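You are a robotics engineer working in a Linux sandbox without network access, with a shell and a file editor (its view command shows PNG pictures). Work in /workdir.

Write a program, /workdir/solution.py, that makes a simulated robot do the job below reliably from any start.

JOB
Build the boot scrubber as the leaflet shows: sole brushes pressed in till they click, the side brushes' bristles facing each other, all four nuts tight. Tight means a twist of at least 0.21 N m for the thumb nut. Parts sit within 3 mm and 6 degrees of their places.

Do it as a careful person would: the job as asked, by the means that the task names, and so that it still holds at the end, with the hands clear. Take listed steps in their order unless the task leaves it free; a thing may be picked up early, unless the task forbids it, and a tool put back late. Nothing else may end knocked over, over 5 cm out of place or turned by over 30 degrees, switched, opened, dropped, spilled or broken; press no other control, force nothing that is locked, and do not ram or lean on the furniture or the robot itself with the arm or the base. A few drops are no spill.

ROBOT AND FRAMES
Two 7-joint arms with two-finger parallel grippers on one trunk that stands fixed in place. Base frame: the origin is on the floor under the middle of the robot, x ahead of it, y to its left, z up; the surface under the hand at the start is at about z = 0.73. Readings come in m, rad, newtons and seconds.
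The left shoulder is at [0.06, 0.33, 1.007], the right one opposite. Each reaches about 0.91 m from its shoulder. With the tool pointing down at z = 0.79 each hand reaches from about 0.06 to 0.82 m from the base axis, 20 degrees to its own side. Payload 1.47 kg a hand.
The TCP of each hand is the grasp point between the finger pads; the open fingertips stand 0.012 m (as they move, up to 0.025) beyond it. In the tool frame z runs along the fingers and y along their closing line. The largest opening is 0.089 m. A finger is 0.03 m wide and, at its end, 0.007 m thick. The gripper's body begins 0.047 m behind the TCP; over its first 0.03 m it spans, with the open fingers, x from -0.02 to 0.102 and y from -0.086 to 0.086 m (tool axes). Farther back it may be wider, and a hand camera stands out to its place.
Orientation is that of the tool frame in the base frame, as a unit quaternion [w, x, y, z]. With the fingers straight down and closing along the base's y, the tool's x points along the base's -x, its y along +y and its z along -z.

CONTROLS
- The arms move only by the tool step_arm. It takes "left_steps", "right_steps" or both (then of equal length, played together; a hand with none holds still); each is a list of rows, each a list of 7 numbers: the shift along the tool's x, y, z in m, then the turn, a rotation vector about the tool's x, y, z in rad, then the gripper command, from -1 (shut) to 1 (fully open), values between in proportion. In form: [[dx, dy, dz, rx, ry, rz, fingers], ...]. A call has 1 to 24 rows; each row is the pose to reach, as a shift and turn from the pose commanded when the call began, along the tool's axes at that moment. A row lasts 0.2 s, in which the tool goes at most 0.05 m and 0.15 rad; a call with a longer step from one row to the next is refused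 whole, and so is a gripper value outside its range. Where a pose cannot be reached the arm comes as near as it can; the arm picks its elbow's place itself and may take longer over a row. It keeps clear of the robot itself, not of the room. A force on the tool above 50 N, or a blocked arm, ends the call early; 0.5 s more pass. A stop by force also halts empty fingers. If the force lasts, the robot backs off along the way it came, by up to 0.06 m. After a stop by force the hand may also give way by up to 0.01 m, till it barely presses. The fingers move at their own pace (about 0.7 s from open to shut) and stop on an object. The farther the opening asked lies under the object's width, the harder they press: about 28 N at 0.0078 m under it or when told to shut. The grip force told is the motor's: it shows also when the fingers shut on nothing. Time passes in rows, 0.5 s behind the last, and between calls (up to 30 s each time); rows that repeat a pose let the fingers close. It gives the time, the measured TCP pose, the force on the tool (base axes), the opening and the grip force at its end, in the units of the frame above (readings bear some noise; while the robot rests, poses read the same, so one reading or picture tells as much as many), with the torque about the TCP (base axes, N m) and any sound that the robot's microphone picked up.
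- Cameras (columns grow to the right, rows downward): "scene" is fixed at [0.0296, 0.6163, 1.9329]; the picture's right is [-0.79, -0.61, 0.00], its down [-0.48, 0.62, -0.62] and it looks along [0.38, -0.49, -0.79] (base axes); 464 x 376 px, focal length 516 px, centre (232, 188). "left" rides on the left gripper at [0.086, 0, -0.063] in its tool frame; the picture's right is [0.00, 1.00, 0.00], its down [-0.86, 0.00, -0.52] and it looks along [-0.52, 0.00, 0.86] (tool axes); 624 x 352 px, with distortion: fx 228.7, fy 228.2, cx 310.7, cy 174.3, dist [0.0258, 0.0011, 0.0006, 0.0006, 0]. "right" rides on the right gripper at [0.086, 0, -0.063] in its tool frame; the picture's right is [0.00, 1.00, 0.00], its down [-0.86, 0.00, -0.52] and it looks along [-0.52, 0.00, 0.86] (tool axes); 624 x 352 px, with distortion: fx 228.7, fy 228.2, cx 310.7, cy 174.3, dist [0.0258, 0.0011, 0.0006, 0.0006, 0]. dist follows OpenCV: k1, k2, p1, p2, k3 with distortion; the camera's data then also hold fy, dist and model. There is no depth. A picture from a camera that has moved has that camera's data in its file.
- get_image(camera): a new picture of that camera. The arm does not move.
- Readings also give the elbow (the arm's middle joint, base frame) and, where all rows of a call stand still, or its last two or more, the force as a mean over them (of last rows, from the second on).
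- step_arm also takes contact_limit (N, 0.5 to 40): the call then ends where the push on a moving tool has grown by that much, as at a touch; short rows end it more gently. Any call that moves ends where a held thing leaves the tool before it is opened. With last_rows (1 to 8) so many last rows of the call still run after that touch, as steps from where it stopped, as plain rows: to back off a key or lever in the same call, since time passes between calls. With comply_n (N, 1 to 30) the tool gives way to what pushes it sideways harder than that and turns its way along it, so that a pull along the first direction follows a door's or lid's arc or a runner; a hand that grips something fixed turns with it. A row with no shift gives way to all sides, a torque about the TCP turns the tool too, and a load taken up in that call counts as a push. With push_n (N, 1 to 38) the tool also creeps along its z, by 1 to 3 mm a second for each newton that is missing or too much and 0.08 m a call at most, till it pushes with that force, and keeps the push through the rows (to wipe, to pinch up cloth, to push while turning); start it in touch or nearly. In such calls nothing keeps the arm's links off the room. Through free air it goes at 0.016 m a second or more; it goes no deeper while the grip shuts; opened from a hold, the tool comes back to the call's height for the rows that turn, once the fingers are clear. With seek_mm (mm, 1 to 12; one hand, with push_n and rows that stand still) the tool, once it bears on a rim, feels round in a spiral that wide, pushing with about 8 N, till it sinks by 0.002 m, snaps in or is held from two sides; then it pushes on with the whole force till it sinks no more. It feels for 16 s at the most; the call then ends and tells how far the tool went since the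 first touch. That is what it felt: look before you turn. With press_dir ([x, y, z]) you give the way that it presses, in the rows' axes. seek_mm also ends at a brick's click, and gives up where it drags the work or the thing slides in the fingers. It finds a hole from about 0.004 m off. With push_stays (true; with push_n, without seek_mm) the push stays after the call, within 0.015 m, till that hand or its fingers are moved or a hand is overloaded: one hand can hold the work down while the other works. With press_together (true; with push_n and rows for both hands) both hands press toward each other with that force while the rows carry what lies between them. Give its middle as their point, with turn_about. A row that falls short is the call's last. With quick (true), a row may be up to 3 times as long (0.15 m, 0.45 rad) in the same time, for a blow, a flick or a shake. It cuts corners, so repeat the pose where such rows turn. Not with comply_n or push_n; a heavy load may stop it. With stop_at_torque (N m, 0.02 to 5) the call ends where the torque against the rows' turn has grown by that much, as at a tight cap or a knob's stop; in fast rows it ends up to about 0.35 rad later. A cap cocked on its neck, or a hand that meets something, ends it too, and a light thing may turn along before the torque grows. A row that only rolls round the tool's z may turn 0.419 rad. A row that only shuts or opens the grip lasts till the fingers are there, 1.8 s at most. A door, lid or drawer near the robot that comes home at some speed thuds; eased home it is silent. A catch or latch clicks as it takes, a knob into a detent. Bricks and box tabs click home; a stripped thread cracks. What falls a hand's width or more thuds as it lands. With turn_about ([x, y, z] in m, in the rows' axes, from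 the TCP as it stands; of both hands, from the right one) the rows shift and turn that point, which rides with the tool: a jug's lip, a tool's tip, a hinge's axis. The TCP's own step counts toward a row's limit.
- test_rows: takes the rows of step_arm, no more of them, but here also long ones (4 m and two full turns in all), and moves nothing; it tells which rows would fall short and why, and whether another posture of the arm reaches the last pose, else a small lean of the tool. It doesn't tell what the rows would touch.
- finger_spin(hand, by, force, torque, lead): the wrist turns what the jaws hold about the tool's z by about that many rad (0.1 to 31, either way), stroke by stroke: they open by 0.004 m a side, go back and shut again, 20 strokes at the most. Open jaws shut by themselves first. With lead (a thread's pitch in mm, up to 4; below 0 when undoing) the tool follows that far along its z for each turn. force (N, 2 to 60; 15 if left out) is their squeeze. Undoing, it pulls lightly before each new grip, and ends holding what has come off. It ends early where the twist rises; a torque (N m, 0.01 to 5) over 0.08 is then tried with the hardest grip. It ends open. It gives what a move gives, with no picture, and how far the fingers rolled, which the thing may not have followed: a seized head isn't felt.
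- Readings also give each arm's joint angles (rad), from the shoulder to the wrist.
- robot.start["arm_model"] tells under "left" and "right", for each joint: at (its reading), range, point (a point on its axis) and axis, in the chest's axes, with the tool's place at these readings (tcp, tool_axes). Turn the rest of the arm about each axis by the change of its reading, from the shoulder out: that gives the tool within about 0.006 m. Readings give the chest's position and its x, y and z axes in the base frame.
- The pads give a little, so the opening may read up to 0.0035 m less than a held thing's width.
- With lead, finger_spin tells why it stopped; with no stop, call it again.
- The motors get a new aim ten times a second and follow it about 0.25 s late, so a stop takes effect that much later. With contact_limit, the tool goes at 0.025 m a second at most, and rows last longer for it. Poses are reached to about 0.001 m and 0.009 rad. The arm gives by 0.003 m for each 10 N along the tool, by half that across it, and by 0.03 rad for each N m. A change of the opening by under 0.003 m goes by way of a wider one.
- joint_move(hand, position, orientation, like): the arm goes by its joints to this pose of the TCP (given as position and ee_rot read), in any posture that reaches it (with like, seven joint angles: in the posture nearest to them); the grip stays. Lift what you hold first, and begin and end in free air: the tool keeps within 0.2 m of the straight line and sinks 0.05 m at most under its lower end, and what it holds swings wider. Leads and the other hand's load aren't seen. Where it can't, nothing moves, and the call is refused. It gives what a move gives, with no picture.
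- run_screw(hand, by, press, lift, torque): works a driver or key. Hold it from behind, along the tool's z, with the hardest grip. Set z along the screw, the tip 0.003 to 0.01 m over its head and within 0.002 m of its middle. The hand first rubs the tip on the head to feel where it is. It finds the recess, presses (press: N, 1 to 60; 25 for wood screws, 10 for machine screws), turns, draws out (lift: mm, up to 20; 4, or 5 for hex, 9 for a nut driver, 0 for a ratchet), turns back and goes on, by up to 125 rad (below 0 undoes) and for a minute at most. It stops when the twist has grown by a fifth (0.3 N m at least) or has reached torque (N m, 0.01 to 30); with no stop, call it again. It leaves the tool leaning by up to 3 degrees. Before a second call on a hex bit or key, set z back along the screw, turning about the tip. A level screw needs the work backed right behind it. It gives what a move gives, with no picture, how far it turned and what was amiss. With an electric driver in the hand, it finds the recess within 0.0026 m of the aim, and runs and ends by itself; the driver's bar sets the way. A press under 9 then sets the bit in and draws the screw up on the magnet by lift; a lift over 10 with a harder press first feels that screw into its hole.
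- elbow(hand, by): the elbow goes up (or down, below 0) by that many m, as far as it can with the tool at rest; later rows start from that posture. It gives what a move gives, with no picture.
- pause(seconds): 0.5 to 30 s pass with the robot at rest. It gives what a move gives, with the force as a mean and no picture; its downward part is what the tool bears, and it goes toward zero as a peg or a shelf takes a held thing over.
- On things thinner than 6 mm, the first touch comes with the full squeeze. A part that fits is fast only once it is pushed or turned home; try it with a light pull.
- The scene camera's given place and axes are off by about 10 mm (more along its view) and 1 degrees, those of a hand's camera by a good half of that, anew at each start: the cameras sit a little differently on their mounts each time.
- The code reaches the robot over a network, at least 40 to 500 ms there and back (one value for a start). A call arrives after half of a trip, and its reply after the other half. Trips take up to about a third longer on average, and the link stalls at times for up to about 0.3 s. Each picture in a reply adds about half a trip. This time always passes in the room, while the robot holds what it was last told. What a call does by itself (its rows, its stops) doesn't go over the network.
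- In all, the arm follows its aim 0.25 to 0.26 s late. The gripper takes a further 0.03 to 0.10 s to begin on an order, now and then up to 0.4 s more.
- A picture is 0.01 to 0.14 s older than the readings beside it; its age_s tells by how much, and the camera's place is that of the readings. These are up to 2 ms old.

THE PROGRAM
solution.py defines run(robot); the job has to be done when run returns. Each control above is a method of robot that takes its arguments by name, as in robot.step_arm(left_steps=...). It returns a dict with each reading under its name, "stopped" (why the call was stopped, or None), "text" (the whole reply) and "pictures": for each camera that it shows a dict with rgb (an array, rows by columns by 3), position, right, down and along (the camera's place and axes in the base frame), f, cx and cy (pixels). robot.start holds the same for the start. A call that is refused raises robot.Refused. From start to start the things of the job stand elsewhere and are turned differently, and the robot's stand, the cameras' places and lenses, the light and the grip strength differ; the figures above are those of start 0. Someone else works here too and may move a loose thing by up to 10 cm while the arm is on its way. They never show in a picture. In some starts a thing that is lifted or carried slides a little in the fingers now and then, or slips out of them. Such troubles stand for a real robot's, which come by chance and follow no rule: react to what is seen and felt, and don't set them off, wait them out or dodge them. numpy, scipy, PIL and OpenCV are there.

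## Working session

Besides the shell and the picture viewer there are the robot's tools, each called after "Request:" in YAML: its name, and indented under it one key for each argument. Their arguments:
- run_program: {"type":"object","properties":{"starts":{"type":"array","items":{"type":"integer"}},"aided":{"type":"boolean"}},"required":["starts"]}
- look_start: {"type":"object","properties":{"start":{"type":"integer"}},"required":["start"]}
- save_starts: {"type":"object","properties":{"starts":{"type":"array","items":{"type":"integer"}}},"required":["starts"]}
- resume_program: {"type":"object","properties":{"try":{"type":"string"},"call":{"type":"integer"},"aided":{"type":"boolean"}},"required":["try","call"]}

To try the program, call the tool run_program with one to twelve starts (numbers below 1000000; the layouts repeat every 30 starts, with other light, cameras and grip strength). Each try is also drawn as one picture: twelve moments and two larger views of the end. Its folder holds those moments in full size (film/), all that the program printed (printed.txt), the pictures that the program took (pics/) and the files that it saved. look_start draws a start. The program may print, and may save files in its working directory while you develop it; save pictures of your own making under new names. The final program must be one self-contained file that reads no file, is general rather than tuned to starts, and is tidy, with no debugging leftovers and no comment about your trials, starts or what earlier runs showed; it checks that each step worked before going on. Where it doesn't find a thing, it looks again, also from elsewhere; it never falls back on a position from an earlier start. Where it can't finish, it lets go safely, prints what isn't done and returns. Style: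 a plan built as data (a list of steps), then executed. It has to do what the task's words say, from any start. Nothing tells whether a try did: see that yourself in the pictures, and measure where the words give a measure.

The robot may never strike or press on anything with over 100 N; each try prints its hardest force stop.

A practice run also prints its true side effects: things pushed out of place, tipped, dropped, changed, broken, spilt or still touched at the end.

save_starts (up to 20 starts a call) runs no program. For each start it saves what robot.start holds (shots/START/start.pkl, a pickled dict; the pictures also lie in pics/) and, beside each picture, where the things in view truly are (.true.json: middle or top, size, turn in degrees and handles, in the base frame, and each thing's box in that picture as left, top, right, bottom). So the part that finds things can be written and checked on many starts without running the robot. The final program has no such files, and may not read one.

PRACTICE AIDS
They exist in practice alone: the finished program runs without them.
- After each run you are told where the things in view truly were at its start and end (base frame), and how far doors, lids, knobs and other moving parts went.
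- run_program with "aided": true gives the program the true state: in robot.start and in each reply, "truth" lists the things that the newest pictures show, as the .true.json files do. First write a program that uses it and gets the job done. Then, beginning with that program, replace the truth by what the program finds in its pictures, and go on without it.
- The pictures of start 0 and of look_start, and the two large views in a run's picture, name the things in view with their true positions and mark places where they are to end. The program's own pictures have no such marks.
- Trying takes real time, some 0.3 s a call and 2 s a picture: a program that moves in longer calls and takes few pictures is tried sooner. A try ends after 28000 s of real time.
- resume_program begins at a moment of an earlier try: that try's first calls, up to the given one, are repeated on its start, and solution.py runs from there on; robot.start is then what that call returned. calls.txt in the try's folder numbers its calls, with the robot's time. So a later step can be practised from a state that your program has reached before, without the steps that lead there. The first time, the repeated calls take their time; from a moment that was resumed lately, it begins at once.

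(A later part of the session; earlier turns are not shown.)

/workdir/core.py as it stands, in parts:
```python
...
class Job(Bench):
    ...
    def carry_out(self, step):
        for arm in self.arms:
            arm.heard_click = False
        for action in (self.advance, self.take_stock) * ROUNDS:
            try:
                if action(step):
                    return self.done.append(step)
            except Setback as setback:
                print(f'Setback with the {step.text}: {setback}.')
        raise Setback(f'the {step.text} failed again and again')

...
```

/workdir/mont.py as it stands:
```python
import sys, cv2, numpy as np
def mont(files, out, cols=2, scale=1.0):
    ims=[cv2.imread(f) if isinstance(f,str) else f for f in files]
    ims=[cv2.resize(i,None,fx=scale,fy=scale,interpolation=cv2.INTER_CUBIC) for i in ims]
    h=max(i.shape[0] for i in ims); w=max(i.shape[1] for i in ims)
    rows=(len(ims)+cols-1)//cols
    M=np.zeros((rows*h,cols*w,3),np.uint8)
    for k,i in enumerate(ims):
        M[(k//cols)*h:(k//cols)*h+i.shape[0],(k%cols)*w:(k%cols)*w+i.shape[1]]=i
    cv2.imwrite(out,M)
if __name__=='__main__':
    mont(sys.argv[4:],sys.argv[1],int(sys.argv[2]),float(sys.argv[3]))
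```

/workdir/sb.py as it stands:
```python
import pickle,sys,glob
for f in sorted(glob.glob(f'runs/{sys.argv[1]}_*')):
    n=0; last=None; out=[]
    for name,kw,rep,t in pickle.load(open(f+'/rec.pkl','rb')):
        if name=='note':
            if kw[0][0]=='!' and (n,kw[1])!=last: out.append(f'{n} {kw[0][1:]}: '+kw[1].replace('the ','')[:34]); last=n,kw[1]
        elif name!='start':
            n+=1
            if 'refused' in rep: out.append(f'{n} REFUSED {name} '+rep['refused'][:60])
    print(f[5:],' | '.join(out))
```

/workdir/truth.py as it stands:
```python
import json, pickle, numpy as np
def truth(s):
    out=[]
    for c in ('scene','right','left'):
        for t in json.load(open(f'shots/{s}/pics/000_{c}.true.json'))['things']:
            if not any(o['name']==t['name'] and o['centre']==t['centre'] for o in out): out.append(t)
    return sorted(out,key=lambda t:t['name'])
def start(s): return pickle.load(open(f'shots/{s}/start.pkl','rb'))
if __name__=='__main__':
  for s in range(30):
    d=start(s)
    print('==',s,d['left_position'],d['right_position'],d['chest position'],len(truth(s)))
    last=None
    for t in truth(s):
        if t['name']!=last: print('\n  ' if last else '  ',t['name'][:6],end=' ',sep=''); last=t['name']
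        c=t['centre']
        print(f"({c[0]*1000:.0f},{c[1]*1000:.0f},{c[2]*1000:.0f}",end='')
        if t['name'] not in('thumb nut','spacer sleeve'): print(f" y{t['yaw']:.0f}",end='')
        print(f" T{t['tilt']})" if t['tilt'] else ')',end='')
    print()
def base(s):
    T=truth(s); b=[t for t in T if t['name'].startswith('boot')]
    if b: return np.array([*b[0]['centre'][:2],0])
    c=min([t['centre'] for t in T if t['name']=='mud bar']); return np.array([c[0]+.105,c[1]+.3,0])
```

```bash
cd /workdir; cat src/s1_geometry.py
```

```text
"""Builds the boot scrubber in the order of its leaflet.

Both hand cameras are first calibrated on the scrubber's base. The loose parts are then found by
their colours and fitted with edge models. PLAN lists the fifteen fittings; for each one a part,
an arm and a grasp are chosen, and every step is checked by sight or by feel before the next.
"""
import contextlib
import functools
import itertools
from dataclasses import dataclass

import cv2
import numpy as np
from scipy import ndimage
from scipy.spatial.transform import Rotation


class Setback(Exception):
    """Something did not go as planned; the table is looked over again and the step retried."""


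class Refusal(Setback):
    """The robot refused a call, and nothing has moved."""


# ------------------------------------------------------------------------------------ poses

X, Y, Z = np.eye(3)


def turn(vector):
    return cv2.Rodrigues(np.asarray(vector, float))[0]


def turn_of(matrix):
    return Rotation.from_matrix(matrix[:3, :3]).as_rotvec()


def pose(position=(0, 0, 0), rotation=np.eye(3)):
    frame = np.eye(4)
    frame[:3, :3], frame[:3, 3] = rotation, position
    return frame


def spin(vector):
    return pose(rotation=turn(vector))


def inverse(frame):
    return pose(-frame[:3, :3].T @ frame[:3, 3], frame[:3, :3].T)


def carry(frame, points):
    return np.asarray(points) @ frame[:3, :3].T + frame[:3, 3]


def shifted(frame, shift):
    return pose(shift) @ frame


def twisted(frame, twist, centre):
    """The frame turned about a point by twist[3:] and shifted by twist[:3]."""
    return pose(centre + twist[:3]) @ spin(twist[3:]) @ pose(-centre) @ frame


def between(first, second, share):
    step = inverse(first) @ second
    return first @ pose(share * step[:3, 3], turn(share * turn_of(step)))


def downward(yaw, pitch=0.0):
    """Tool orientation with the fingers down; a positive pitch lifts the camera."""
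    return turn(yaw * Z) @ turn(pitch * Y) @ np.diag([-1.0, 1.0, -1.0])


def length(vectors):
    return np.linalg.norm(vectors, axis=-1)


def unit(vectors):
    return vectors / np.maximum(length(vectors), 1e-12)[..., None]


def angle(first, second):
    return float(np.arccos(np.clip(first @ second, -1, 1)))


def ramp(values, low, high):
    return np.clip((values - low) / (high - low), 0, 1)


# ----------------------------------------------------------------------------------- solids

class Solids:
    """A bundle of boxes and cylinders, for clearances and for lines of sight."""

    def __init__(self, frames=(), halves=(), rounds=()):
        self.frames = np.reshape(frames, (-1, 4, 4))
        self.halves = np.reshape(halves, (-1, 3))
        self.rounds = np.array(rounds, bool)

    def __add__(self, other):
        return Solids(np.r_[self.frames, other.frames], np.r_[self.halves, other.halves],
                      np.r_[self.rounds, other.rounds])

    def at(self, frame):
        return Solids(frame @ self.frames, self.halves, self.rounds)

    def grown(self, margin):
        return Solids(self.frames, self.halves + margin, self.rounds)

    def _local(self, points):
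        return (points[None] - self.frames[:, None, :3, 3]) @ self.frames[:, :3, :3]

    def _distances(self, points):
        local = self._local(points)
        over = np.abs(local) - self.halves[:, None]
        radial = np.hypot(local[self.rounds, :, 0], local[self.rounds, :, 1])
        over[self.rounds, :, 0] = radial - self.halves[self.rounds, :1]
        over[self.rounds, :, 1] = -1
        return length(np.maximum(over, 0)) + np.minimum(over.max(2), 0)

    def near(self, point, radius):
        keep = self._distances(np.array([point]))[:, 0] < radius
        return Solids(self.frames[keep], self.halves[keep], self.rounds[keep])

    def distance(self, points):
        """Signed distance of each point from the nearest solid."""
        return self._distances(points).min(0, initial=1.0)

    def hide(self, eye, points):
        """Which points cannot be seen from the eye."""
        origin = self._local(eye[None])
        ray = self._local(points) - origin + 1e-12
        first, second = (self.halves[:, None] - origin) / ray, (-self.halves[:, None] - origin) / ray
        enter, leave = np.minimum(first, second).max(2), np.maximum(first, second).min(2)
        origin, ray = origin[self.rounds, :, :2], ray[self.rounds, :, :2]
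        nearest = np.clip(-(origin * ray).sum(2) / (ray * ray).sum(2), enter[self.rounds], leave[self.rounds])
        hit = (enter < leave) & (enter > 0) & (enter < 1)
        hit[self.rounds] &= length(origin + np.minimum(nearest, 1)[..., None] * ray) < self.halves[self.rounds, :1]
        return hit.any(0)

    def skin(self, spacing):
        """Points that cover the surfaces."""
        clouds = []
        for frame, half, is_round in zip(self.frames, self.halves, self.rounds):
            axes = [np.linspace(-1, 1, 1 + int(np.ceil(2 * h / spacing))) for h in half]
            cloud = np.stack(np.meshgrid(*axes), -1).reshape(-1, 3)
            cloud = cloud[np.abs(cloud).max(1) == 1]
            if is_round:
                cloud[:, :2] = unit(cloud[:, :2]) * np.abs(cloud[:, :2]).max(1)[:, None]
            clouds.append(carry(frame, cloud * half))
        return np.concatenate(clouds)


def box(xs, ys, zs):
    spans = np.array([xs, ys, zs], float)
    return Solids(pose(spans.mean(1)), np.ptp(spans, axis=1) / 2, [False])


def cylinder(radius, zs, x=0.0, y=0.0):
    return Solids(pose([x, y, np.mean(zs)]), [radius, radius, np.ptp(zs) / 2], [True])


def beam(first, second, across, width, thickness):
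    """A box from one point to another, `width` wide in the direction `across`."""
    first, second = np.array(first, float), np.array(second, float)
    along = unit(second - first)
    across = unit(across - along * (across @ along))
    frame = pose((first + second) / 2, np.c_[across, np.cross(along, across), along])
    return Solids(frame, [width / 2, thickness / 2, length(second - first) / 2], [False])


def bundle(solids):
    return sum(solids, Solids())


def clearance(solids, points):
    return solids.distance(points).min()


def span(half, middle=0.0):
    return middle - half, middle + half


# ------------------------------------------------------------------------------ edge models

# Weights of red, green and blue whose sum is higher inside an outline than outside it;
# a 1 at the end asks for the hue alone, whatever the shade.
BRIGHT, DARK, GREEN = (0.5, 0, 0.5, 0), (-0.3, -0.4, -0.3, 0), (0, 1, -1, 0)
WOOD, WOOD_HUE = (1, 0, -1, 0), (1, 0, -1, 1)
RED, RED_HUE, BRASS_HUE = (1, 0, 0, 0), (1, -1, 0, 1), (-1, 1, 0, 1)


def rectangle(xs, ys):
    (left, right), (low, high) = sorted(xs), sorted(ys)
    return np.array([[left, low], [right, low], [right, high], [left, high]])


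def circle(radius, x=0.0, y=0.0):
    sides = 24 if radius > 0.006 else 16
    angles = np.arange(sides) * 2 * np.pi / sides
    return np.c_[np.cos(angles), np.sin(angles)] * radius / np.cos(np.pi / sides) + [x, y]


def edge(first, second, out, faces, colour, weight, crease=False):
    """Rows of: point, tangent, outward direction, both face normals, colour, weight, crease."""
    count = max(1, round(length(second - first) / 0.004))
    rest = np.r_[unit(second - first), unit(out), faces[0], faces[1], colour, weight, crease]
    return [np.r_[first + (second - first) * (k + 0.5) / count, rest] for k in range(count)]


def sides_of(corners, z):
    corners = np.c_[corners, np.full(len(corners), z)]
    return [(a, b, np.cross(unit(b - a), Z)) for a, b in zip(corners, np.roll(corners, -1, 0))]


def face(corners, z, facing, colour, weight=1.0):
    """The outline of a flat patch that faces up (1) or down (-1)."""
    return [row for a, b, out in sides_of(corners, z)
            for row in edge(a, b, out, (facing * Z, 0 * Z), colour, weight)]


def prism(corners, zs, colour, weight=1.0, crease=False, ends=True):
    """A prism's edges, which count on its silhouette, or as creases between a lit and a shaded face.

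    Without `ends` the silhouette is that of its sides alone.
    """
    sides, rise, rows = sides_of(corners, zs[0]), (zs[1] - zs[0]) * Z, []
    for (a, b, out), (_, _, beyond) in zip(sides, sides[1:] + sides[:1]):
        rows += edge(a, b, ends * out - Z, (out, ends * -Z), colour, weight, crease)
        rows += edge(a + rise, b + rise, ends * out + Z, (out, ends * Z), colour, weight, crease)
        rows += edge(b, b + rise, out + beyond, (out, beyond), colour, weight, crease)
    return rows


def turned(rows, frame):
    rows = np.array(rows)
    vectors = rows[:, 3:15].reshape(-1, 4, 3) @ frame[:3, :3].T
    return list(np.c_[carry(frame, rows[:, :3]), vectors.reshape(-1, 12), rows[:, 15:]])


# ------------------------------------------------------------------------------ the gripper

OPEN = 0.0889
CAMERA_TILT = np.arcsin(0.5175)
CAMERA = pose([0.086, 0, -0.0632], turn(-CAMERA_TILT * Y) @ turn(np.pi / 2 * Z))
HAND = bundle([
    box(span(0.028), span(0.053), (-0.078, -0.047)), box(span(0.037), span(0.054), (-0.16, -0.078)),
    box((-0.058, -0.03), span(0.015), (-0.125, -0.077)), cylinder(0.05, (-0.29, -0.16)),
    beam([0.083, 0, -0.069], [0.101, 0, -0.094], Y, 0.03, 0.026),
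    beam([0.09, 0, -0.089], [0.037, 0, -0.121], Y, 0.016, 0.012)])
HAND_SKIN = HAND.skin(0.014)


def fingertip(gap):
    """How far the fingertips stand beyond the TCP; they swing on a link."""
    return np.sqrt(0.055 ** 2 - (gap / 2 - 0.0081) ** 2) - 0.030


def fingers(gap):
    half, tip = gap / 2, fingertip(gap)
    knee = [0, np.interp(half, [0, 0.018, 0.0445], [0.047, 0.063, 0.080]),
            np.interp(half, [0, 0.018, 0.0445], [-0.041, -0.048, -0.060])]
    finger = bundle([
        box(span(0.016), (half, half + 0.007), (tip - 0.009, tip)),
        box(span(0.016), (half, half + 0.0135), (tip - 0.042, tip - 0.008)),
        beam([0, half + 0.008, tip - 0.042], [0, 0.02 + 0.35 * (half - 0.008), -0.05], X, 0.028, 0.013),
        beam([0, half + 0.009, tip - 0.048], knee, X, 0.014, 0.014),
        beam(knee, [0, 0.05, -0.085], X, 0.014, 0.016)])
    return finger + finger.at(spin(np.pi * Z))


@functools.cache
def finger_skin_of(millimetres):
    return fingers(millimetres / 1000).skin(0.0065)


def finger_skin(gap):
    return finger_skin_of(round(1000 * gap))


# ------------------------------------------------------------------------------ the station
# Its frame lies on the floor under the middle of the scrubber's base.

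TABLE = 0.730
BOARD = TABLE + 0.012
PLATE = BOARD + 0.010
STUD_TOP = PLATE + 0.099
BOARD_SPAN = (-0.215, 0.145), span(0.44)
PLATE_SPAN = span(0.135), span(0.12)
POCKETS = (-0.062, 0.0, 0.062)
SLOTS = (-0.12, 0.12)
STUDS = [(x, y) for y in (0.092, -0.092) for x in (0.065, -0.065)]


def bracket(x, y, inner, wall, reach):
    """The three walls of a U that opens toward the middle of the base."""
    end, outer = y + np.sign(y) * wall, inner + wall
    return [((x - outer, x + outer), (y, end))] + [
        ((x + side * inner, x + side * outer), (y - np.sign(y) * reach, y)) for side in (-1, 1)]


POCKET_WALLS = [w for x in POCKETS for y in span(0.0605) for w in bracket(x, y, 0.0185, 0.003, 0.030)]
SLOT_WALLS = [w for x in SLOTS for y in span(0.0705) for w in bracket(x, y, 0.0035, 0.004, 0.020)]
POCKET_TOP, SLOT_TOP = PLATE + 0.0075, PLATE + 0.0195
BASE_EDGES = np.array(
    [row for w in POCKET_WALLS for row in face(rectangle(*w), POCKET_TOP, 1, BRIGHT)]
    + [row for w in SLOT_WALLS for row in face(rectangle(*w), SLOT_TOP, 1, BRIGHT)]
    + prism(rectangle(*PLATE_SPAN), (BOARD, PLATE), GREEN, 0.3))
STUD_SOLIDS = bundle(cylinder(0.004, (PLATE, STUD_TOP), x, y) for x, y in STUDS)
FLOORS = bundle([box((-0.25, 0.6), (-0.62, 0.8), (TABLE - 0.04, TABLE)),
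                 box(*BOARD_SPAN, (TABLE, BOARD)), box(*PLATE_SPAN, (BOARD, PLATE))])
FITTINGS = bundle(
    [box(*w, (PLATE, POCKET_TOP)) for w in POCKET_WALLS] + [box(*w, (PLATE, SLOT_TOP)) for w in SLOT_WALLS]
    + [box(BOARD_SPAN[0], span(0.006, y), (BOARD, BOARD + 0.014)) for y in span(0.434)]
    + [box(span(0.011, x), span(0.017, y), (BOARD, BOARD + 0.014))
       for x in (-0.105, -0.035) for y in span(0.062, -0.30)]
    + [cylinder(0.004, (BOARD, BOARD + 0.014), -0.17, y) for y in (0.205, 0.265, 0.325, 0.385)])
WALLS = bundle([box((-0.8, 0.8), (-0.9, -0.605), (TABLE, 1.8)), box(span(0.35), (-0.62, -0.55), (0.995, 1.065)),
                box((0.56, 0.8), span(0.9), (TABLE, 1.8))])
LEAFLET_WIDTH, LEAFLET_LEAN = 0.424, 0.48
LEAFLET = box((-0.008, 0.16), span(LEAFLET_WIDTH / 2 + 0.008), (0, 0.31))
TRUNK = bundle([box((-0.2, 0.16), span(0.45), (0.6, 0.75))]
               + [cylinder(0.115, (0.75, 1.08), 0.06, y) for y in span(0.33)])


# -------------------------------------------------------------------------------- the parts
# A part's frame lies in the middle of its underside, x along it and z up, as it is fitted.

@dataclass(eq=False)
class Kind:
    name: str
    count: int
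    solids: Solids
    edges: list
    middle: tuple
    is_round: bool = False
    close_edges: list = None  # for the close view of the part between the fingers
    lying_edges: list = None  # for a polished part on its side, where other faces catch the light

    def __post_init__(self):
        self.close_edges, self.lying_edges = (np.array(own or self.edges) for own in (self.close_edges, self.lying_edges))
        self.edges, self.middle = np.array(self.edges), np.array(self.middle)
        self.skin = self.solids.skin(0.006)


def both_ends(corners, height, colour, weight=1.0):
    return face(corners, height, 1, colour, weight) + face(corners, 0, -1, colour, weight)


SOLE = Kind('sole brush', 3,
            box(span(0.06), span(0.018), (0, 0.018)) + box(span(0.057), span(0.016), (0.018, 0.04)),
            prism(rectangle(span(0.06), span(0.018)), (0.0024, 0.0185), WOOD_HUE)
            + prism(rectangle(span(0.0604), span(0.0185)), (0.0024, 0.0185), WOOD, 0.5, crease=True)
            + prism(rectangle(span(0.0555), span(0.0137)), (0.018, 0.038), DARK, 0.2),
            (0, 0, 0.02), close_edges=prism(rectangle(span(0.06), span(0.018)), (0.0004, 0.0176), WOOD_HUE))
BAR = Kind('mud bar', 2, box(span(0.07), span(0.003), (0, 0.048)),
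           face(rectangle(span(0.0697), span(0.0023)), 0.047, 1, BRIGHT),
           (0, 0, 0.024), close_edges=face(rectangle(span(0.07), span(0.003)), 0.046, 1, BRIGHT),
           lying_edges=turned(both_ends(rectangle(span(0.07), (0.0003, 0.0477)), 0.006, BRIGHT),
                              pose(0.003 * Y, turn(np.pi / 2 * X))))
SLEEVE = Kind('sleeve', 4, cylinder(0.01, (0, 0.045)),
              both_ends(circle(0.0098), 0.045, BRIGHT) + both_ends(circle(0.0041), 0.045, DARK),
              (0, 0, 0.0225), True, lying_edges=prism(circle(0.0093), (0.0003, 0.0447), BRIGHT, ends=False))
SIDE_BLOCK = box(span(0.095), span(0.013), (0, 0.04))
SIDE = Kind('side brush', 2, SIDE_BLOCK + box(span(0.086), (0.013, 0.038), (0.003, 0.037)),
            prism(rectangle(span(0.095), span(0.0132)), (0.0007, 0.04), WOOD)
            + prism(rectangle(span(0.0952), span(0.0134)), (0, 0.04), WOOD, 0.5, crease=True)
            + [row for x in span(0.065) for row in both_ends(circle(0.0045, x), 0.04, DARK, 2)]
            + prism(rectangle(span(0.087), (0.013, 0.038)), (0.005, 0.035), DARK, 0.2),
            (0, 0.0125, 0.02))
NUT = Kind('thumb nut', 4, cylinder(0.0075, (0, 0.005)) + cylinder(0.015, (0.005, 0.016)),
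           prism(circle(0.0146), (0.0062, 0.0148), RED_HUE)
           + prism(circle(0.0146), (0.0062, 0.0148), RED, 0.5, crease=True)
           + face(circle(0.0071), 0.016, 1, BRASS_HUE) + both_ends(circle(0.0038), 0.016, DARK)
           + prism(circle(0.0075), (0, 0.005), BRASS_HUE, 0.5),
           (0, 0, 0.008), True)
KINDS = (SOLE, BAR, SLEEVE, SIDE, NUT)
```

```bash
cd /workdir; export OMP_NUM_THREADS=1 OPENBLAS_NUM_THREADS=1; cat dump.py tr.py pv.py; python sb.py 013; python tr.py 013_start55 bar 120 400
```

```text
import pickle,sys,numpy as np
np.set_printoptions(suppress=True,linewidth=200,precision=1)
log=pickle.load(open(f'runs/{sys.argv[1]}/rec.pkl','rb')); a,b=int(sys.argv[2]),int(sys.argv[3]); n=0; arm='left'
for name,kw,rep,t in log:
    if name=='note':
        if a<=n<=b and kw[0][1:] not in('follow_station',):
            st=kw[2]; h=[x['held'] for x in st['arms'] if x['held']]
            print('   ',kw[0],kw[1] if kw[0][0]=='!' or kw[0] in('<on_seat','<lower') else '',('held %s %.2f'%(h[0][2][:3,3]*1e3,h[0][3])) if h and kw[0]=='<regard' else '')
        continue
    if name!='start': n+=1
    if not a<=n<=b: continue
    arm=kw.get('hand') or kw.get('camera') or ('left' if 'left_steps' in kw else 'right')
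    if 'refused' in rep: print(n,name,'REFUSED',rep['refused']); continue
    if name=='get_image':
        print(n,'pic',arm); continue
    ex=[l for l in rep['text'].split('\n') if not l.startswith(('clock','left_','right_','chest')) and 'joints allow' not in l]
    print(n,name[:5],arm[0],rep['clock'],np.array(rep[arm+'_position'])*1e3,'F',np.array(rep[arm+'_contact_force']),'g%.1f'%(rep[arm+'_finger_gap']*1e3),{k:v for k,v in kw.items() if k in('contact_limit','push_n','seek_mm','by')} or '',' | '.join(ex).replace('the force on the tool changed by as much as was asked','TOUCH').replace("; the commanded pose now lies on the row's line, as far along as the tool got",'')[:150])
"""tr.py run kindprefix from to : changes of the truth"""
import pickle,sys,numpy as np
n=0; seen={}
for name,kw,rep,t in pickle.load(open(f'runs/{sys.argv[1]}/rec.pkl','rb')):
    if name=='note': continue
    if name!='start': n+=1
    if n>int(sys.argv[4]): break
    for x in rep.get('truth') or []:
        if sys.argv[2]=='-' or sys.argv[2] in x['name']:
            k=(x['name'],np.array(x['centre']),x['tilt'],x['yaw'])
            if not any(o[0]==k[0] and np.abs(o[1]-k[1]).max()<.0025 and abs(o[2]-k[2])<4 for o in seen.values()):
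                seen[len(seen)]=k
                if n>=int(sys.argv[3]): print(n,x['name'],x['centre'],'yaw',x['yaw'],'tilt',x['tilt'])
import sys,glob,cv2,pickle,functools
from mont import mont
@functools.cache
def pics(s):
    n=0; out={}
    for name,kw,rep,t in pickle.load(open(f'runs/{s}/rec.pkl','rb')):
        if name not in('note','start'): n+=1
        if name=='get_image': out[n]=list(rep['pictures'].values())[0]['rgb']
    return out
if __name__=='__main__':
    ims=[]
    for a in sys.argv[3:]:
        s,ns=a.split(':'); F=pics(s.replace('_','_start'))
        for n in ns.split(','):
            k=min(k for k in F if k>=int(n)); im=cv2.imdecode(F[k],1)[...,::-1].copy(); cv2.putText(im,f'{s}:{k}',(5,20),0,.6,(0,255,255),2); ims.append(im)
    mont(ims,'v/a.png',int(sys.argv[1]),float(sys.argv[2]))
013_start13 238 bring: part slipped from right hand | 293 take: fingers met something on their way
013_start15 47 bring: left hand met something on its way | 49 bring: left hand met something on its way | 55 take: sole brush is not where it was see | 314 carry_out: sole brush in middle pocket failed
013_start16 174 bring: part slipped from left hand | 382 bring: part slipped from right hand
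013_start23 339 bring: part slipped from right hand
013_start32 
013_start34 
013_start40 48 take: fingers did not close on sole brus | 314 bring: part slipped from right hand | 417 REFUSED joint_move it found no way there; nothing moved | 419 REFUSED joint_move it found no way there; nothing moved | 420 REFUSED joint_move it found no way there; nothing moved | 422 REFUSED joint_move it found no way there; nothing moved | 424 REFUSED joint_move it found no way there; nothing moved | 425 REFUSED joint_move it found no way there; nothing moved | 427 REFUSED joint_move it found no way there; nothing moved | 429 REFUSED joint_move it found no way there; nothing moved
013_start52 405 take: fingers did not close on thumb nut
013_start55 47 take: fingers met something on their way | 160 bring: part slipped from right hand | 193 bring: part slipped from right hand | 226 take: fingers did not close on mud bar | 290 take: mud bar is not where it was seen | 317 take: mud bar is not where it was seen | 377 take: mud bar is not where it was seen | 400 carry_out: mud bar in far slot failed again a
013_start57 406 insert: side brush does not go in
013_start59 114 bring: right hand met something on its wa | 328 insert: mud bar does not go in | 429 bring: part slipped from right hand | 462 bring: part slipped from right hand
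013_start6 262 insert: mud bar does not go in | 372 bring: part slipped from left hand | 456 regard: sleeve sits askew in fingers | 592 bring: part slipped from right hand
142 mud bar [0.527, -0.15, 0.806] yaw -89.0 tilt 0
143 mud bar [0.495, -0.004, 0.809] yaw -90.0 tilt 0
147 mud bar [0.495, -0.004, 0.802] yaw -90.0 tilt 0
149 mud bar [0.495, -0.004, 0.785] yaw -90.0 tilt 0
150 mud bar [0.495, -0.004, 0.776] yaw -90.0 tilt 0
160 mud bar [0.589, -0.303, 0.773] yaw -81.0 tilt 7
192 mud bar [0.712, -0.208, 0.826] yaw -80.0 tilt 6
193 mud bar [0.72, -0.138, 0.775] yaw -83.0 tilt 7
256 mud bar [0.707, -0.139, 0.764] yaw -88.0 tilt 62
```

```bash
cd /workdir; cat src/s2_vision.py
```

```text
# ----------------------------------------------------------------------------------- vision

BOARD_BLUE = np.array([88, 108, 136], np.float32)
ZOOM = 4


def finer(grid):
    return cv2.resize(grid.astype(np.float32), None, fx=ZOOM, fy=ZOOM)


class View:
    """A picture from a hand's camera, with what the robot itself hides in it."""

    def __init__(self, arm, picture, robot_solids):
        self.arm, self.raw, self.blockers = arm, np.asarray(picture['rgb'], np.float32), robot_solids
        axes = Rotation.from_matrix(np.c_[picture['right'], picture['down'], picture['along']]).as_matrix()
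        self.stated = pose(picture['position'], axes) @ inverse(CAMERA)
        self.offset = arm.pose[:3, 3] - self.stated[:3, 3]
        self.focal = np.array([picture['f'], picture['fy']])
        self.centre = np.array([picture['cx'], picture['cy']]) - 0.5
        self.lens = picture['dist']

    @property
    def tool(self):
        return pose(self.arm.bias[:3]) @ self.stated @ pose(self.arm.bias[3:])

    @property
    def camera(self):
        return self.tool @ self.arm.mount

    def project(self, points):
        """Pixels of the points, and whether each lies within the picture."""
        local = carry(inverse(self.camera), points)
        x, y = np.moveaxis(local[..., :2] / np.maximum(local[..., 2:], 1e-3), -1, 0)
        k1, k2, p1, p2, _ = self.lens
        square = x * x + y * y
        radial = 1 + square * (k1 + k2 * square)
        bent = np.stack([x * radial + 2 * p1 * x * y + p2 * (square + 2 * x * x),
                         y * radial + 2 * p2 * x * y + p1 * (square + 2 * y * y)], -1)
        pixels = np.clip(bent * self.focal + self.centre, -1e4, 1e4)
        inside = (local[..., 2] > 0.015) & ((pixels > 2) & (pixels < np.array(self.raw.shape[1::-1]) - 3)).all(-1)
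        return pixels, inside

    def colours(self, pixels):
        return cv2.remap(self.raw, pixels.astype(np.float32), None, cv2.INTER_LINEAR,
                         borderMode=cv2.BORDER_REPLICATE) * self.arm.gain

    def from_above(self, grid):
        """The picture laid on a grid of points, made finer by ZOOM, and how much each cell counts."""
        pixels, seen = self.project(grid)
        eye = self.camera[:3, 3]
        seen[seen] = ~self.blockers.grown(0.003).hide(eye, grid[seen])
        weight = cv2.erode((seen * ramp(length(grid - eye), 0.6, 0.4)).astype(np.float32), np.ones((3, 3)))
        return self.colours(finer(pixels)), finer(weight)

    def match(self, edges, frame, reach, own=Solids(), others=Solids()):
        """Seeks the model's visible edges in the picture, `reach` metres to either side.

        Returns the edge points, the pixels that each moves across its edge per metre, the offsets
        found in pixels (nan where there is no edge) and the weights.
        """
        eye = self.camera[:3, 3]
        points = carry(frame, edges[:, :3])
        tangent, out, first, second = np.moveaxis(edges[:, 3:15].reshape(-1, 4, 3) @ frame[:3, :3].T, 1, 0)
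        sight = unit(eye - points)
        front, back = (first * sight).sum(1), (second * sight).sum(1)
        pixels, inside = self.project(points)
        crease, lighter = edges[:, 20] > 0, first[:, 2] - second[:, 2]
        shows = np.where(crease, (np.minimum(front, back) > 0.2) & (np.abs(lighter) > 0.6),
                         np.where(second.any(1), front * back < 0, front > 0.2))
        index = np.flatnonzero(inside & shows)
        outside = points[index] + 0.0015 * out[index] + 0.002 * sight[index]
        out = np.where(crease[:, None], (second - first) * lighter[:, None], out)
        index = index[~(self.blockers.grown(0.0015) + others + own.at(frame).grown(-0.0005)).hide(eye, outside)]
        if not len(index):
            return np.zeros((0, 3)), np.zeros((0, 3)), np.zeros(0), np.zeros(0)
        points, pixels = points[index], pixels[index]
        rates = np.stack([self.project(points + 1e-4 * axis)[0] - pixels for axis in np.eye(3)], -1) / 1e-4
        along = np.einsum('nij,nj->ni', rates, tangent[index])
        normal = unit(along[:, ::-1] * [1, -1])
        normal *= np.sign(np.einsum('ni,nij,nj->n', normal, rates, out[index]))[:, None]
        rates = np.einsum('ni,nij->nj', normal, rates)

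        spread = np.clip(reach * length(rates), 1.5, 14)
        steps = np.arange(-np.ceil(spread.max()) - 3, np.ceil(spread.max()) + 3.1, 0.5)
        colours = self.colours(pixels[:, None] + steps[None, :, None] * normal[:, None])
        profile = (colours * edges[index, None, 15:18]).sum(2) * (350 / (colours.sum(2) + 60)) ** edges[index, 18:19]
        drop = -5 * ndimage.gaussian_filter1d(profile, 1.4, axis=1, order=1)
        peaks = (drop > np.roll(drop, 1, 1)) & (drop >= np.roll(drop, -1, 1)) & (np.abs(steps) <= spread[:, None])
        merit = np.where(peaks, drop * np.exp(-0.7 * (steps / spread[:, None]) ** 2), 0)
        rows, best = np.arange(len(index)), np.clip(merit.argmax(1), 1, len(steps) - 2)
        before, top, after = (drop[rows, best + k] for k in (-1, 0, 1))
        offsets = steps[best] + 0.25 * (before - after) / np.minimum(before - 2 * top + after, -1e-6)
        offsets[(merit[rows, best] <= 0) | (top < 11)] = np.nan
        weights = edges[index, 19] * np.minimum(length(along) / 500, 1)
        return points, rates, offsets, weights


def twist_rates(points, rates, centre):
    return np.c_[rates, np.cross(points - centre, rates)]


def robust_step(jacobian, offsets, weights, scale, stiffness, pull):
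    """A least-squares step that ignores outliers and is drawn toward `pull` by `stiffness`."""
    found = ~np.isnan(offsets)
    jacobian, offsets, weights = jacobian[found], offsets[found], weights[found]
    step = np.zeros(len(pull))
    for _ in range(4):
        trust = weights / (1 + ((offsets - jacobian @ step) / scale) ** 2)
        weighted = jacobian.T * trust
        step = np.linalg.solve(weighted @ jacobian + stiffness, weighted @ offsets + stiffness @ pull)
    return step


def stiffness_of(spreads, axes=np.eye(3)):
    """How firmly a pose is known: three shifts and three turns along the given axes."""
    both = np.kron(np.eye(2), axes)
    return both @ np.diag(np.array(spreads, float) ** -2) @ both.T


def agreement(offsets, weights):
    """The share of the expected edges that the pictures show, and how many were expected."""
    close = np.nan_to_num(np.exp(-0.5 * (offsets / 0.8) ** 2))
    return float(close @ weights / (weights.sum() + 2)), float(weights.sum())


def fit(views, edges, frame, centre, stiffness, reaches, own=Solids(), others=Solids()):
    """Moves a model onto its edges in the pictures. Returns its pose, agreement and evidence."""
    start = frame

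    def matches(reach):
        return [np.concatenate(column) for column in zip(*(v.match(edges, frame, reach, own, others) for v in views))]

    for reach in reaches:
        points, rates, offsets, weights = matches(reach)
        middle = carry(frame, centre)
        pull = np.r_[carry(start, centre) - middle, turn_of(start[:3, :3] @ frame[:3, :3].T)]
        step = robust_step(twist_rates(points, rates, middle), offsets, weights, max(0.5, 350 * reach), stiffness, pull)
        frame = twisted(frame, step, middle)
    return (frame, *agreement(*matches(0.002)[2:]))


def level_grid(frame, xs, ys, z, pitch):
    x, y = np.meshgrid(*(np.mean(ends) + pitch * np.arange(-count, count + 1) for ends in (xs, ys)
                         for count in [round(np.ptp(ends) / pitch / 2)]), indexing='ij')
    return carry(frame, np.stack([x, y, np.full(x.shape, z)], -1))


def channels(rgb):
    return (*np.moveaxis(rgb, -1, 0), rgb.sum(-1) + 30)


def is_green(rgb):
    red, green, blue, total = channels(rgb)
    return ramp((green - red) / total, 0.05, 0.09) * ramp((green - blue) / total, 0.0, 0.04)


def white_balance(views):
    """The gains that give the work board its usual blue."""
    pixels = np.concatenate([view.raw.reshape(-1, 3) for view in views])
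    red, green, blue = pixels.T
    board = (blue > 1.12 * green) & (blue > 1.3 * red) & (blue > 50)
    return BOARD_BLUE / np.median(pixels[board], 0) if board.sum() > 2000 else np.ones(3, np.float32)


def consensus(views, grid, test):
    """For each cell of the finer grid, the share of the pictures in which it passes a colour test."""
    votes, count = 0, 0
    for view in views:
        rgb, weight = view.from_above(grid)
        if weight.any():
            votes, count = votes + test(rgb) * weight, count + weight
    return votes / np.maximum(count, 0.5) + np.zeros_like(finer(grid)[..., 0])


def stencil(solids, yaw, reach, pitch):
    """A filter that averages over the footprint of some solids."""
    points = level_grid(spin(-yaw * Z), span(reach), span(reach), 0, pitch)
    inside = ramp(solids.distance(points.reshape(-1, 3)), pitch / 2, -pitch / 2).reshape(points.shape[:2])
    return (inside / inside.sum()).astype(np.float32)


def best_match(picture, grid, filters):
    """For each cell the best score among filters for several yaws, and that yaw's frames."""
    scores = np.stack([cv2.filter2D(picture, -1, kernel, borderType=cv2.BORDER_CONSTANT) for kernel in filters.values()])
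    cells, yaws = finer(grid), np.array(list(filters))[scores.argmax(0)]
    return scores.max(0), lambda index: pose(cells[index], turn(yaws[index] * Z))


def peak(score):
    return np.unravel_index(score.argmax(), score.shape)


def find_plate(views):
    """The station's frame, roughly, from the base's green plate; None if that is not in view."""
    pitch, plate = 0.004, box(*PLATE_SPAN, span(1))
    grid = level_grid(np.eye(4), (0.1, 1.0), span(0.6), PLATE, ZOOM * pitch)
    score, frame = best_match(consensus(views, grid, lambda rgb: is_green(rgb) - 0.4), grid,
                              {yaw: stencil(plate, yaw, 0.19, pitch) for yaw in np.linspace(-0.4, 0.4, 21)})
    return shifted(frame(peak(score)), -PLATE * Z) if score.max() > 0.2 else None


def find_brackets(view, station):
    """The station's frame shifted and turned so that the base's bright brackets match one picture."""
    pitch, walls = 0.001, bundle(box(*wall, span(1)) for wall in POCKET_WALLS)
    grid = level_grid(np.eye(4), span(0.12), span(0.104), POCKET_TOP, ZOOM * pitch)
    rgb, weight = view.from_above(carry(station, grid))
    white = rgb.min(2)
    score, frame = best_match(np.clip(white - cv2.GaussianBlur(white, (0, 0), 4), -40, 40) * weight, grid,
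                              {yaw: stencil(walls, yaw, 0.09, pitch) for yaw in np.linspace(-0.06, 0.06, 7)})
    score[length(finer(grid)[..., :2]) > 0.03] = -np.inf
    return station @ shifted(frame(peak(score)), -POCKET_TOP * Z)


def adjust(arm, views, guesses, station, reach, scale, firmness):
    """One joint step for the station's frame and the camera's mount. Returns the new frame."""
    blocks = []
    for view, guess in zip(views, guesses):
        points, rates, offsets, weights = view.match(BASE_EDGES, guess, reach, others=STUD_SOLIDS.at(guess))
        offsets = offsets + (rates * (points - carry(station @ inverse(guess), points))).sum(1)
        own_axes = np.kron(np.eye(2), view.camera[:3, :3])
        blocks.append((np.c_[twist_rates(points, rates, station[:3, 3]),
                             -twist_rates(points, rates, view.camera[:3, 3]) @ own_axes], offsets, weights))
    stiffness = firmness * np.diag(np.array([1, 1, 1e-6, 1e-6, 1e-6, 1] + [0.005] * 3 + [0.007] * 3) ** -2.0)
    drift = inverse(arm.mount) @ CAMERA
    step = robust_step(*map(np.concatenate, zip(*blocks)), scale, stiffness,
                       np.r_[np.zeros(6), drift[:3, 3], turn_of(drift)])
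    arm.mount = arm.mount @ pose(step[6:9], turn(step[9:]))
    return twisted(station, step[:6], station[:3, 3])


def bias_of(views):
    """By how much the arm's readings differ from its camera's: one shift in the room, one in the hand."""
    rates = np.concatenate([np.c_[np.eye(3), view.stated[:3, :3]] for view in views])
    return np.linalg.solve(rates.T @ rates + 0.05 * np.eye(6), rates.T @ np.ravel([view.offset for view in views]))


def calibrate(arm, close_views, other_views, station):
    """Fits the camera's mount and the station's frame together. Returns the frame."""
    arm.gain = white_balance(close_views)
    arm.mount, arm.bias = CAMERA.copy(), bias_of(close_views + other_views)
    guesses = [find_brackets(view, station) for view in close_views]
    station = pose(np.median([guess[:3, 3] for guess in guesses], 0),
                   turn(np.median([turn_of(guess) for guess in guesses], 0)))
    station = adjust(arm, close_views, guesses, station, 0.003, 5, 100)
    for reach in (0.003, 0.002):
        station = adjust(arm, close_views, [station] * len(close_views), station, reach, 1.5, 100)
    views = close_views + other_views
    for reach in (0.003, 0.003, 0.002, 0.0015, 0.001):
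        station = adjust(arm, views, [station] * len(views), station, reach, 400 * reach, 3)
    return station
```

```bash
cd /workdir; export OMP_NUM_THREADS=1 OPENBLAS_NUM_THREADS=1; python dump.py 013_start55 152 161; python dump.py 013_start55 184 228; python pv.py 3 0.8 013_55:186,222,286,313,373,256
```

```text
152 step_ r 399.2 [494.2  -2.8 905.5] F [-0.4 -0.8  0.4] g12.8  
153 pic right
    >on_seat  
    <on_seat -0.0005206630207212903 
    <carry_out  
    >carry_out  
    >take  
154 joint r 401.6 [ 579.6 -272.7  906.2] F [0.3 0.1 0.5] g12.8  
155 step_ r 403.2 [ 580.9 -273.6  854.7] F [0.3 0.6 1.1] g29.9  
156 pic right
157 step_ r 405.4 [ 578.7 -285.4  822.3] F [ 0.9 -0.4  0. ] g29.9 {'contact_limit': 6} 
158 step_ r 407.8 [ 579.2 -298.   793.2] F [0.5 0.2 0.8] g29.9 {'contact_limit': 6} 
159 step_ r 408.8 [ 579.9 -298.3  792.9] F [ 0.8  0.2 -0.4] g6.1  
    <take  
    >insert  
    >bring  
160 step_ r 415.4 [ 588.1 -291.6  831.2] F [-0.5 -0.5  0. ] g0.2 {'contact_limit': 8} stopped in row 5 (right hand): the held thing left the tool; the commanded pose is now the measured one
    !bring the part slipped from the right hand 
    !insert the part slipped from the right hand 
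    >take_stock  
161 step_ r 417.0 [ 587.6 -291.2  905.5] F [0.7 0.4 0.9] g0.2  
    >survey  
    >tour  
184 joint r 457.9 [ 384.8 -273.9 1000.4] F [-0.5  0.4  0. ] g88.9  
185 pic right
    <tour  
    <survey  
    >on_seat  
    <on_seat None 
    >find_loose  
    <find_loose  
    <take_stock  
    >take  
186 joint r 473.8 [ 596.6 -343.1  898.5] F [-0.5 -0.2  0. ] g88.9  
187 step_ r 475.4 [ 597.  -342.3  859.8] F [0.5 0.  0.9] g17.2  
188 pic right
189 step_ r 477.8 [ 593.1 -324.8  827.1] F [ 0.5  0.6 -0.7] g17.2 {'contact_limit': 6} 
190 step_ r 480.2 [ 591.5 -309.5  797.5] F [ 0.5 -0.8 -0.1] g17.2 {'contact_limit': 6} 
191 step_ r 481.4 [ 590.2 -310.1  797.4] F [-3.8 -0.5  1.8] g6.0  
    <take  
    >insert  
    >bring  
192 step_ r 493.2 [ 712.7 -214.3  850.6] F [ 0.4  0.  -3.1] g6.0 {'contact_limit': 8} 
193 step_ r 499.5 [ 723.1 -124.   834.4] F [-0.2  0.   0. ] g0.0 {'contact_limit': 8} stopped in row 14 (right hand): the held thing left the tool; the commanded pose is now the measured one
    !bring the part slipped from the right hand 
    !insert the part slipped from the right hand 
    >take_stock  
194 step_ r 501.2 [ 724.4 -123.3  904.9] F [-0.1  0.1 -0.7] g0.0  
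    >survey  
    >tour  
195 joint r 505.6 [ 300.  -360.4 1220.1] F [-0.2 -0.1  0.8] g0.0  
196 joint l 510.6 [636.2  98.8 999.1] F [-0.2 -0.4  0.8] g88.9  
197 pic left
198 joint l 512.9 [535.5 376.1 999.8] F [0.1 0.4 0.3] g88.9  
199 pic left
200 joint l 517.9 [679.9 305.9 999.7] F [-0.1  0.8 -0.4] g88.9  
201 pic left
202 joint l 520.1 [415.2  74.9 999.2] F [-0.5 -0.6 -0.3] g88.9  
203 pic left
204 joint l 522.0 [415.6 325.9 999.8] F [ 0.5 -0.2  0.4] g88.9  
205 pic left
    <tour  
    >tour  
206 step_ r 523.6 [ 300.2 -360.1 1220.1] F [-0.6 -0.3 -0.8] g88.9  
207 joint l 525.2 [ 300.3  360.8 1219.3] F [ 0.5  0.  -0.8] g88.9  
208 joint r 530.2 [ 638.6 -107.6  999.6] F [-0.9 -0.9 -0.7] g88.9  
209 pic right
210 joint r 532.5 [ 534.6 -384.8 1000.1] F [1.2 0.3 0.3] g88.9  
211 pic right
212 joint r 537.4 [ 680.4 -315.2 1000.2] F [-0.1 -0.9  0.6] g88.9  
213 pic right
214 joint r 539.5 [ 415.   -84.1 1000. ] F [ 0.  -0.3  0.2] g88.9  
215 pic right
216 joint r 541.4 [ 414.9 -334.7  999.9] F [ 0.3 -0.3  0.5] g88.9  
217 pic right
    <tour  
    <survey  
    >on_seat  
    <on_seat None 
    >find_loose  
    <find_loose  
    <take_stock  
    >take  
218 joint r 573.1 [ 299.9 -360.3 1219.5] F [0.6 1.  0.2] g88.9  
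219 joint l 575.0 [490.7  -8.2 899.8] F [ 0.6  0.1 -0.5] g88.9  
220 step_ l 576.8 [490.7  -8.  900. ] F [-0.5  0.3  0. ] g30.3  
221 pic left
222 step_ l 579.2 [489.8  -8.9 866.1] F [ 0.8 -0.3  0.1] g30.3 {'contact_limit': 6} 
223 step_ l 581.6 [488.1  -7.3 828.9] F [0.4 0.1 0.4] g30.3 {'contact_limit': 6} 
224 step_ l 582.9 [488.2  -7.3 828.9] F [-0.5 -0.4 -0.6] g0.1  
225 step_ l 584.1 [488.2  -7.3 829. ] F [-0.4 -0.9  1.1] g30.0  
226 step_ l 586.3 [491.5  -7.7 901.1] F [-0.1  0.3  0.2] g30.0  
    !take the fingers did not close on the mud bar 
    >take_stock  
227 step_ l 587.3 [491.7  -7.9 904.6] F [-0.1 -0.5 -0.3] g30.0  
    >survey  
    >tour  
228 step_ l 588.5 [491.7  -8.  904.5] F [-0.8  1.1  0.4] g88.8  
```

View /workdir/v/a.png

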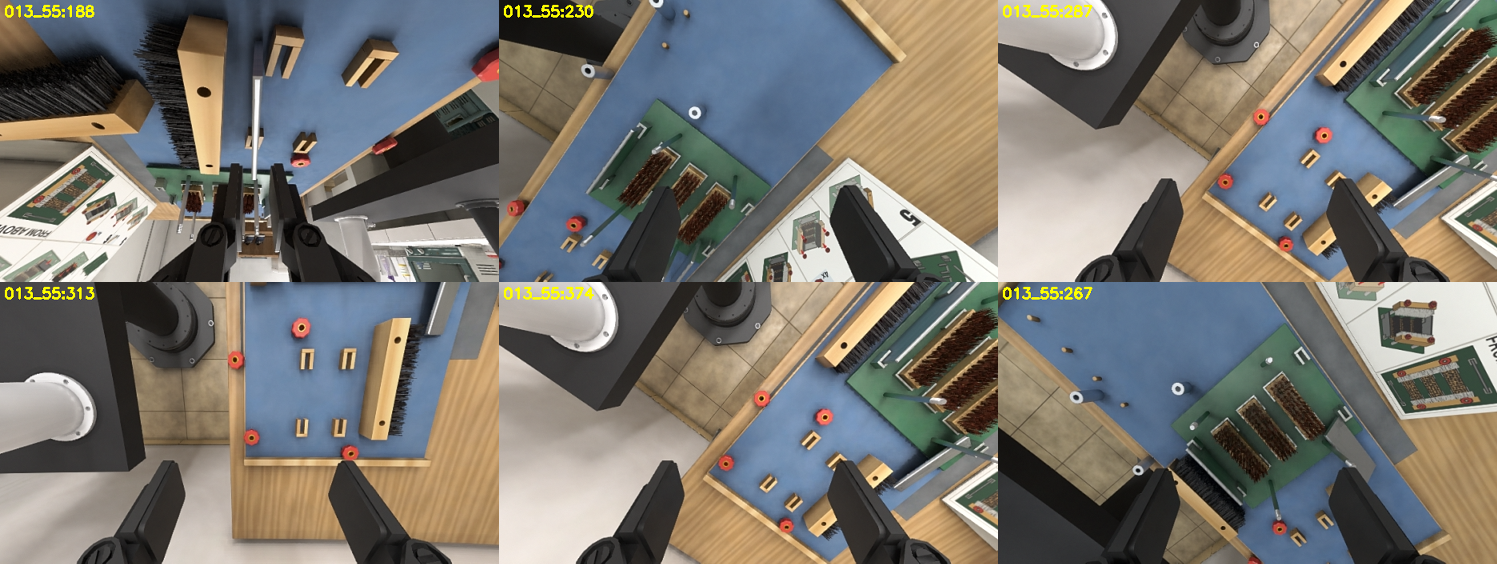

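```bash
cd /workdir; export OMP_NUM_THREADS=1 OPENBLAS_NUM_THREADS=1; ls runs | tr '\n' ' '; echo; grep -h "slipped" runs/*/printed.txt | sed 's/Setback with the //' | awk '{print $1,$2}' | sort | uniq -c; for b in 009 010 011 012 013; do echo $b $(ls -d runs/${b}_* | wc -l) $(grep -h slipped runs/${b}_*/printed.txt | wc -l); done; cat rep.py t_side.py | head -90
```

```text
003_start20 004_start0 005_start0 005_start17 005_start8 006_start0 007_start19 007_start24 007_start28 007_start4 008_start0 008_start1 008_start10 008_start11 008_start2 008_start3 008_start4 008_start5 008_start6 008_start7 008_start8 008_start9 009_start12 009_start13 010_start12 010_start13 010_start14 010_start15 010_start16 010_start17 010_start18 010_start19 010_start20 010_start21 010_start22 010_start23 011_start11 011_start13 011_start14 011_start15 011_start16 011_start18 011_start19 011_start21 011_start23 011_start25 011_start28 011_start6 012_start0 012_start14 013_start13 013_start15 013_start16 013_start23 013_start32 013_start34 013_start40 013_start52 013_start55 013_start57 013_start59 013_start6 
      3 left side
      4 mud bar
      3 right side
      7 sleeve on
      8 sole brush
      6 thumb nut
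009 2 1
010 12 8
011 12 11
012 2 0
013 12 11
"""replay helpers for executor logs"""
from off import *
KIND={k.name:k for k in KINDS}
def unpart(p): return None if p is None else Part(KIND[p[1]],p[2],p[3])
def events(folder):
    """yields (n, name, args, state, views so far)"""
    log=pickle.load(open(f'{folder}/rec.pkl','rb'))
    class R: start=log[0][2]
    arms=[Arm(R,n) for n in ('left','right')]; views=[]; n=0; out=[]
    for name,kw,rep,t in log:
        if name=='note':
            st=kw[2]
            for a,s in zip(arms,st['arms']): a.mount,a.bias,a.gain=s['mount'],np.r_[s['bias'],0,0,0][:6],s['gain']
            out.append((n,kw[0],kw[1],st,len(views))); continue
        if name!='start': n+=1
        if 'left_position' in rep:
            for a in arms: a.read(rep)
        for a in arms:
            if a.name in rep['pictures']:
                p=dict(rep['pictures'][a.name]); p['rgb']=cv2.imdecode(p['rgb'],1)
                v=View(a,p,arms[0].solids()+arms[1].solids()); v.raw=v.raw.astype('u1'); v.truth=rep.get('truth'); v.n=n; v.gap=a.gap; v.read=a.pose; views.append(v)
    return out,views,arms
View.rgb=property(lambda v:v.raw*v.arm.gain)
_col=View.colours
def colours(self,pixels):
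    return cv2.remap(self.raw.astype('f4') if self.raw.dtype==np.uint8 else self.raw,pixels.astype(np.float32),None,cv2.INTER_LINEAR,borderMode=cv2.BORDER_REPLICATE)*self.arm.gain
View.colours=colours
def true_of(v,kind,near):
    c=[t for t in v.truth or [] if t['name']==NAME[kind.name]]
    return min(c,key=lambda t:length(near-t['centre'])) if c else None
def regards(folder):
    ev,views,arms=events(folder); first=None
    for n,name,args,st,k in ev:
        if name=='<take': first=[unpart(a['held']) for a in st['arms'] if a['held']][0]
        if name=='<regard': yield views[k-1],first,[unpart(a['held']) for a in st['arms'] if a['held']][0],st
from rep import *
from truth import truth,base
import sys
def surveys():
    for s in range(12):
        S,arms,vs,log=calibrated(f'runs/008_start{s}'); yield s,S,[v for v in vs if v.tag in('survey','cal')]
    for f in sorted(glob.glob('runs/011_*')):
        ev,views,arms=events(f); e=[e for e in ev if e[1]=='<find_station'][0]
        yield int(f.split('start')[1]),e[3]['station'],views[2:e[4]]
if __name__=='__main__':
  for s,S,V in surveys():
    T=[t for t in truth(s) if t['name']=='side brush']; out=[]
    for p in find_parts(SIDE,2,V,S,STUD_SOLIDS.at(S)):
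        e=min(length(p.middle-t['centre']-S[:3,3]+base(s)) for t in T)
        W=best_views(V,p.middle,6); q=Part(SIDE,p.pose@spin(np.pi*Z)).refit(W,ON_FLOOR,(.003,.002),STUD_SOLIDS.at(S))
        def share(p):
            P=carry(p.pose,[[x,.027,.02] for x in np.linspace(-.07,.07,15)]); r=[]
            for v in W:
                u,ok=v.project(P); ok&=~(v.blockers+box(span(0.095), span(0.013), (0, 0.04)).at(p.pose)).hide(v.camera[:3,3],P); r+=list(is_black(v.colours(u[None]))[0][ok])
            return np.mean(r)
        out.append('e%.1f %.2f/%.2f black %.2f/%.2f'%(e*1e3,p.score,q.score,share(p),share(q)))
    print(s,out)
```

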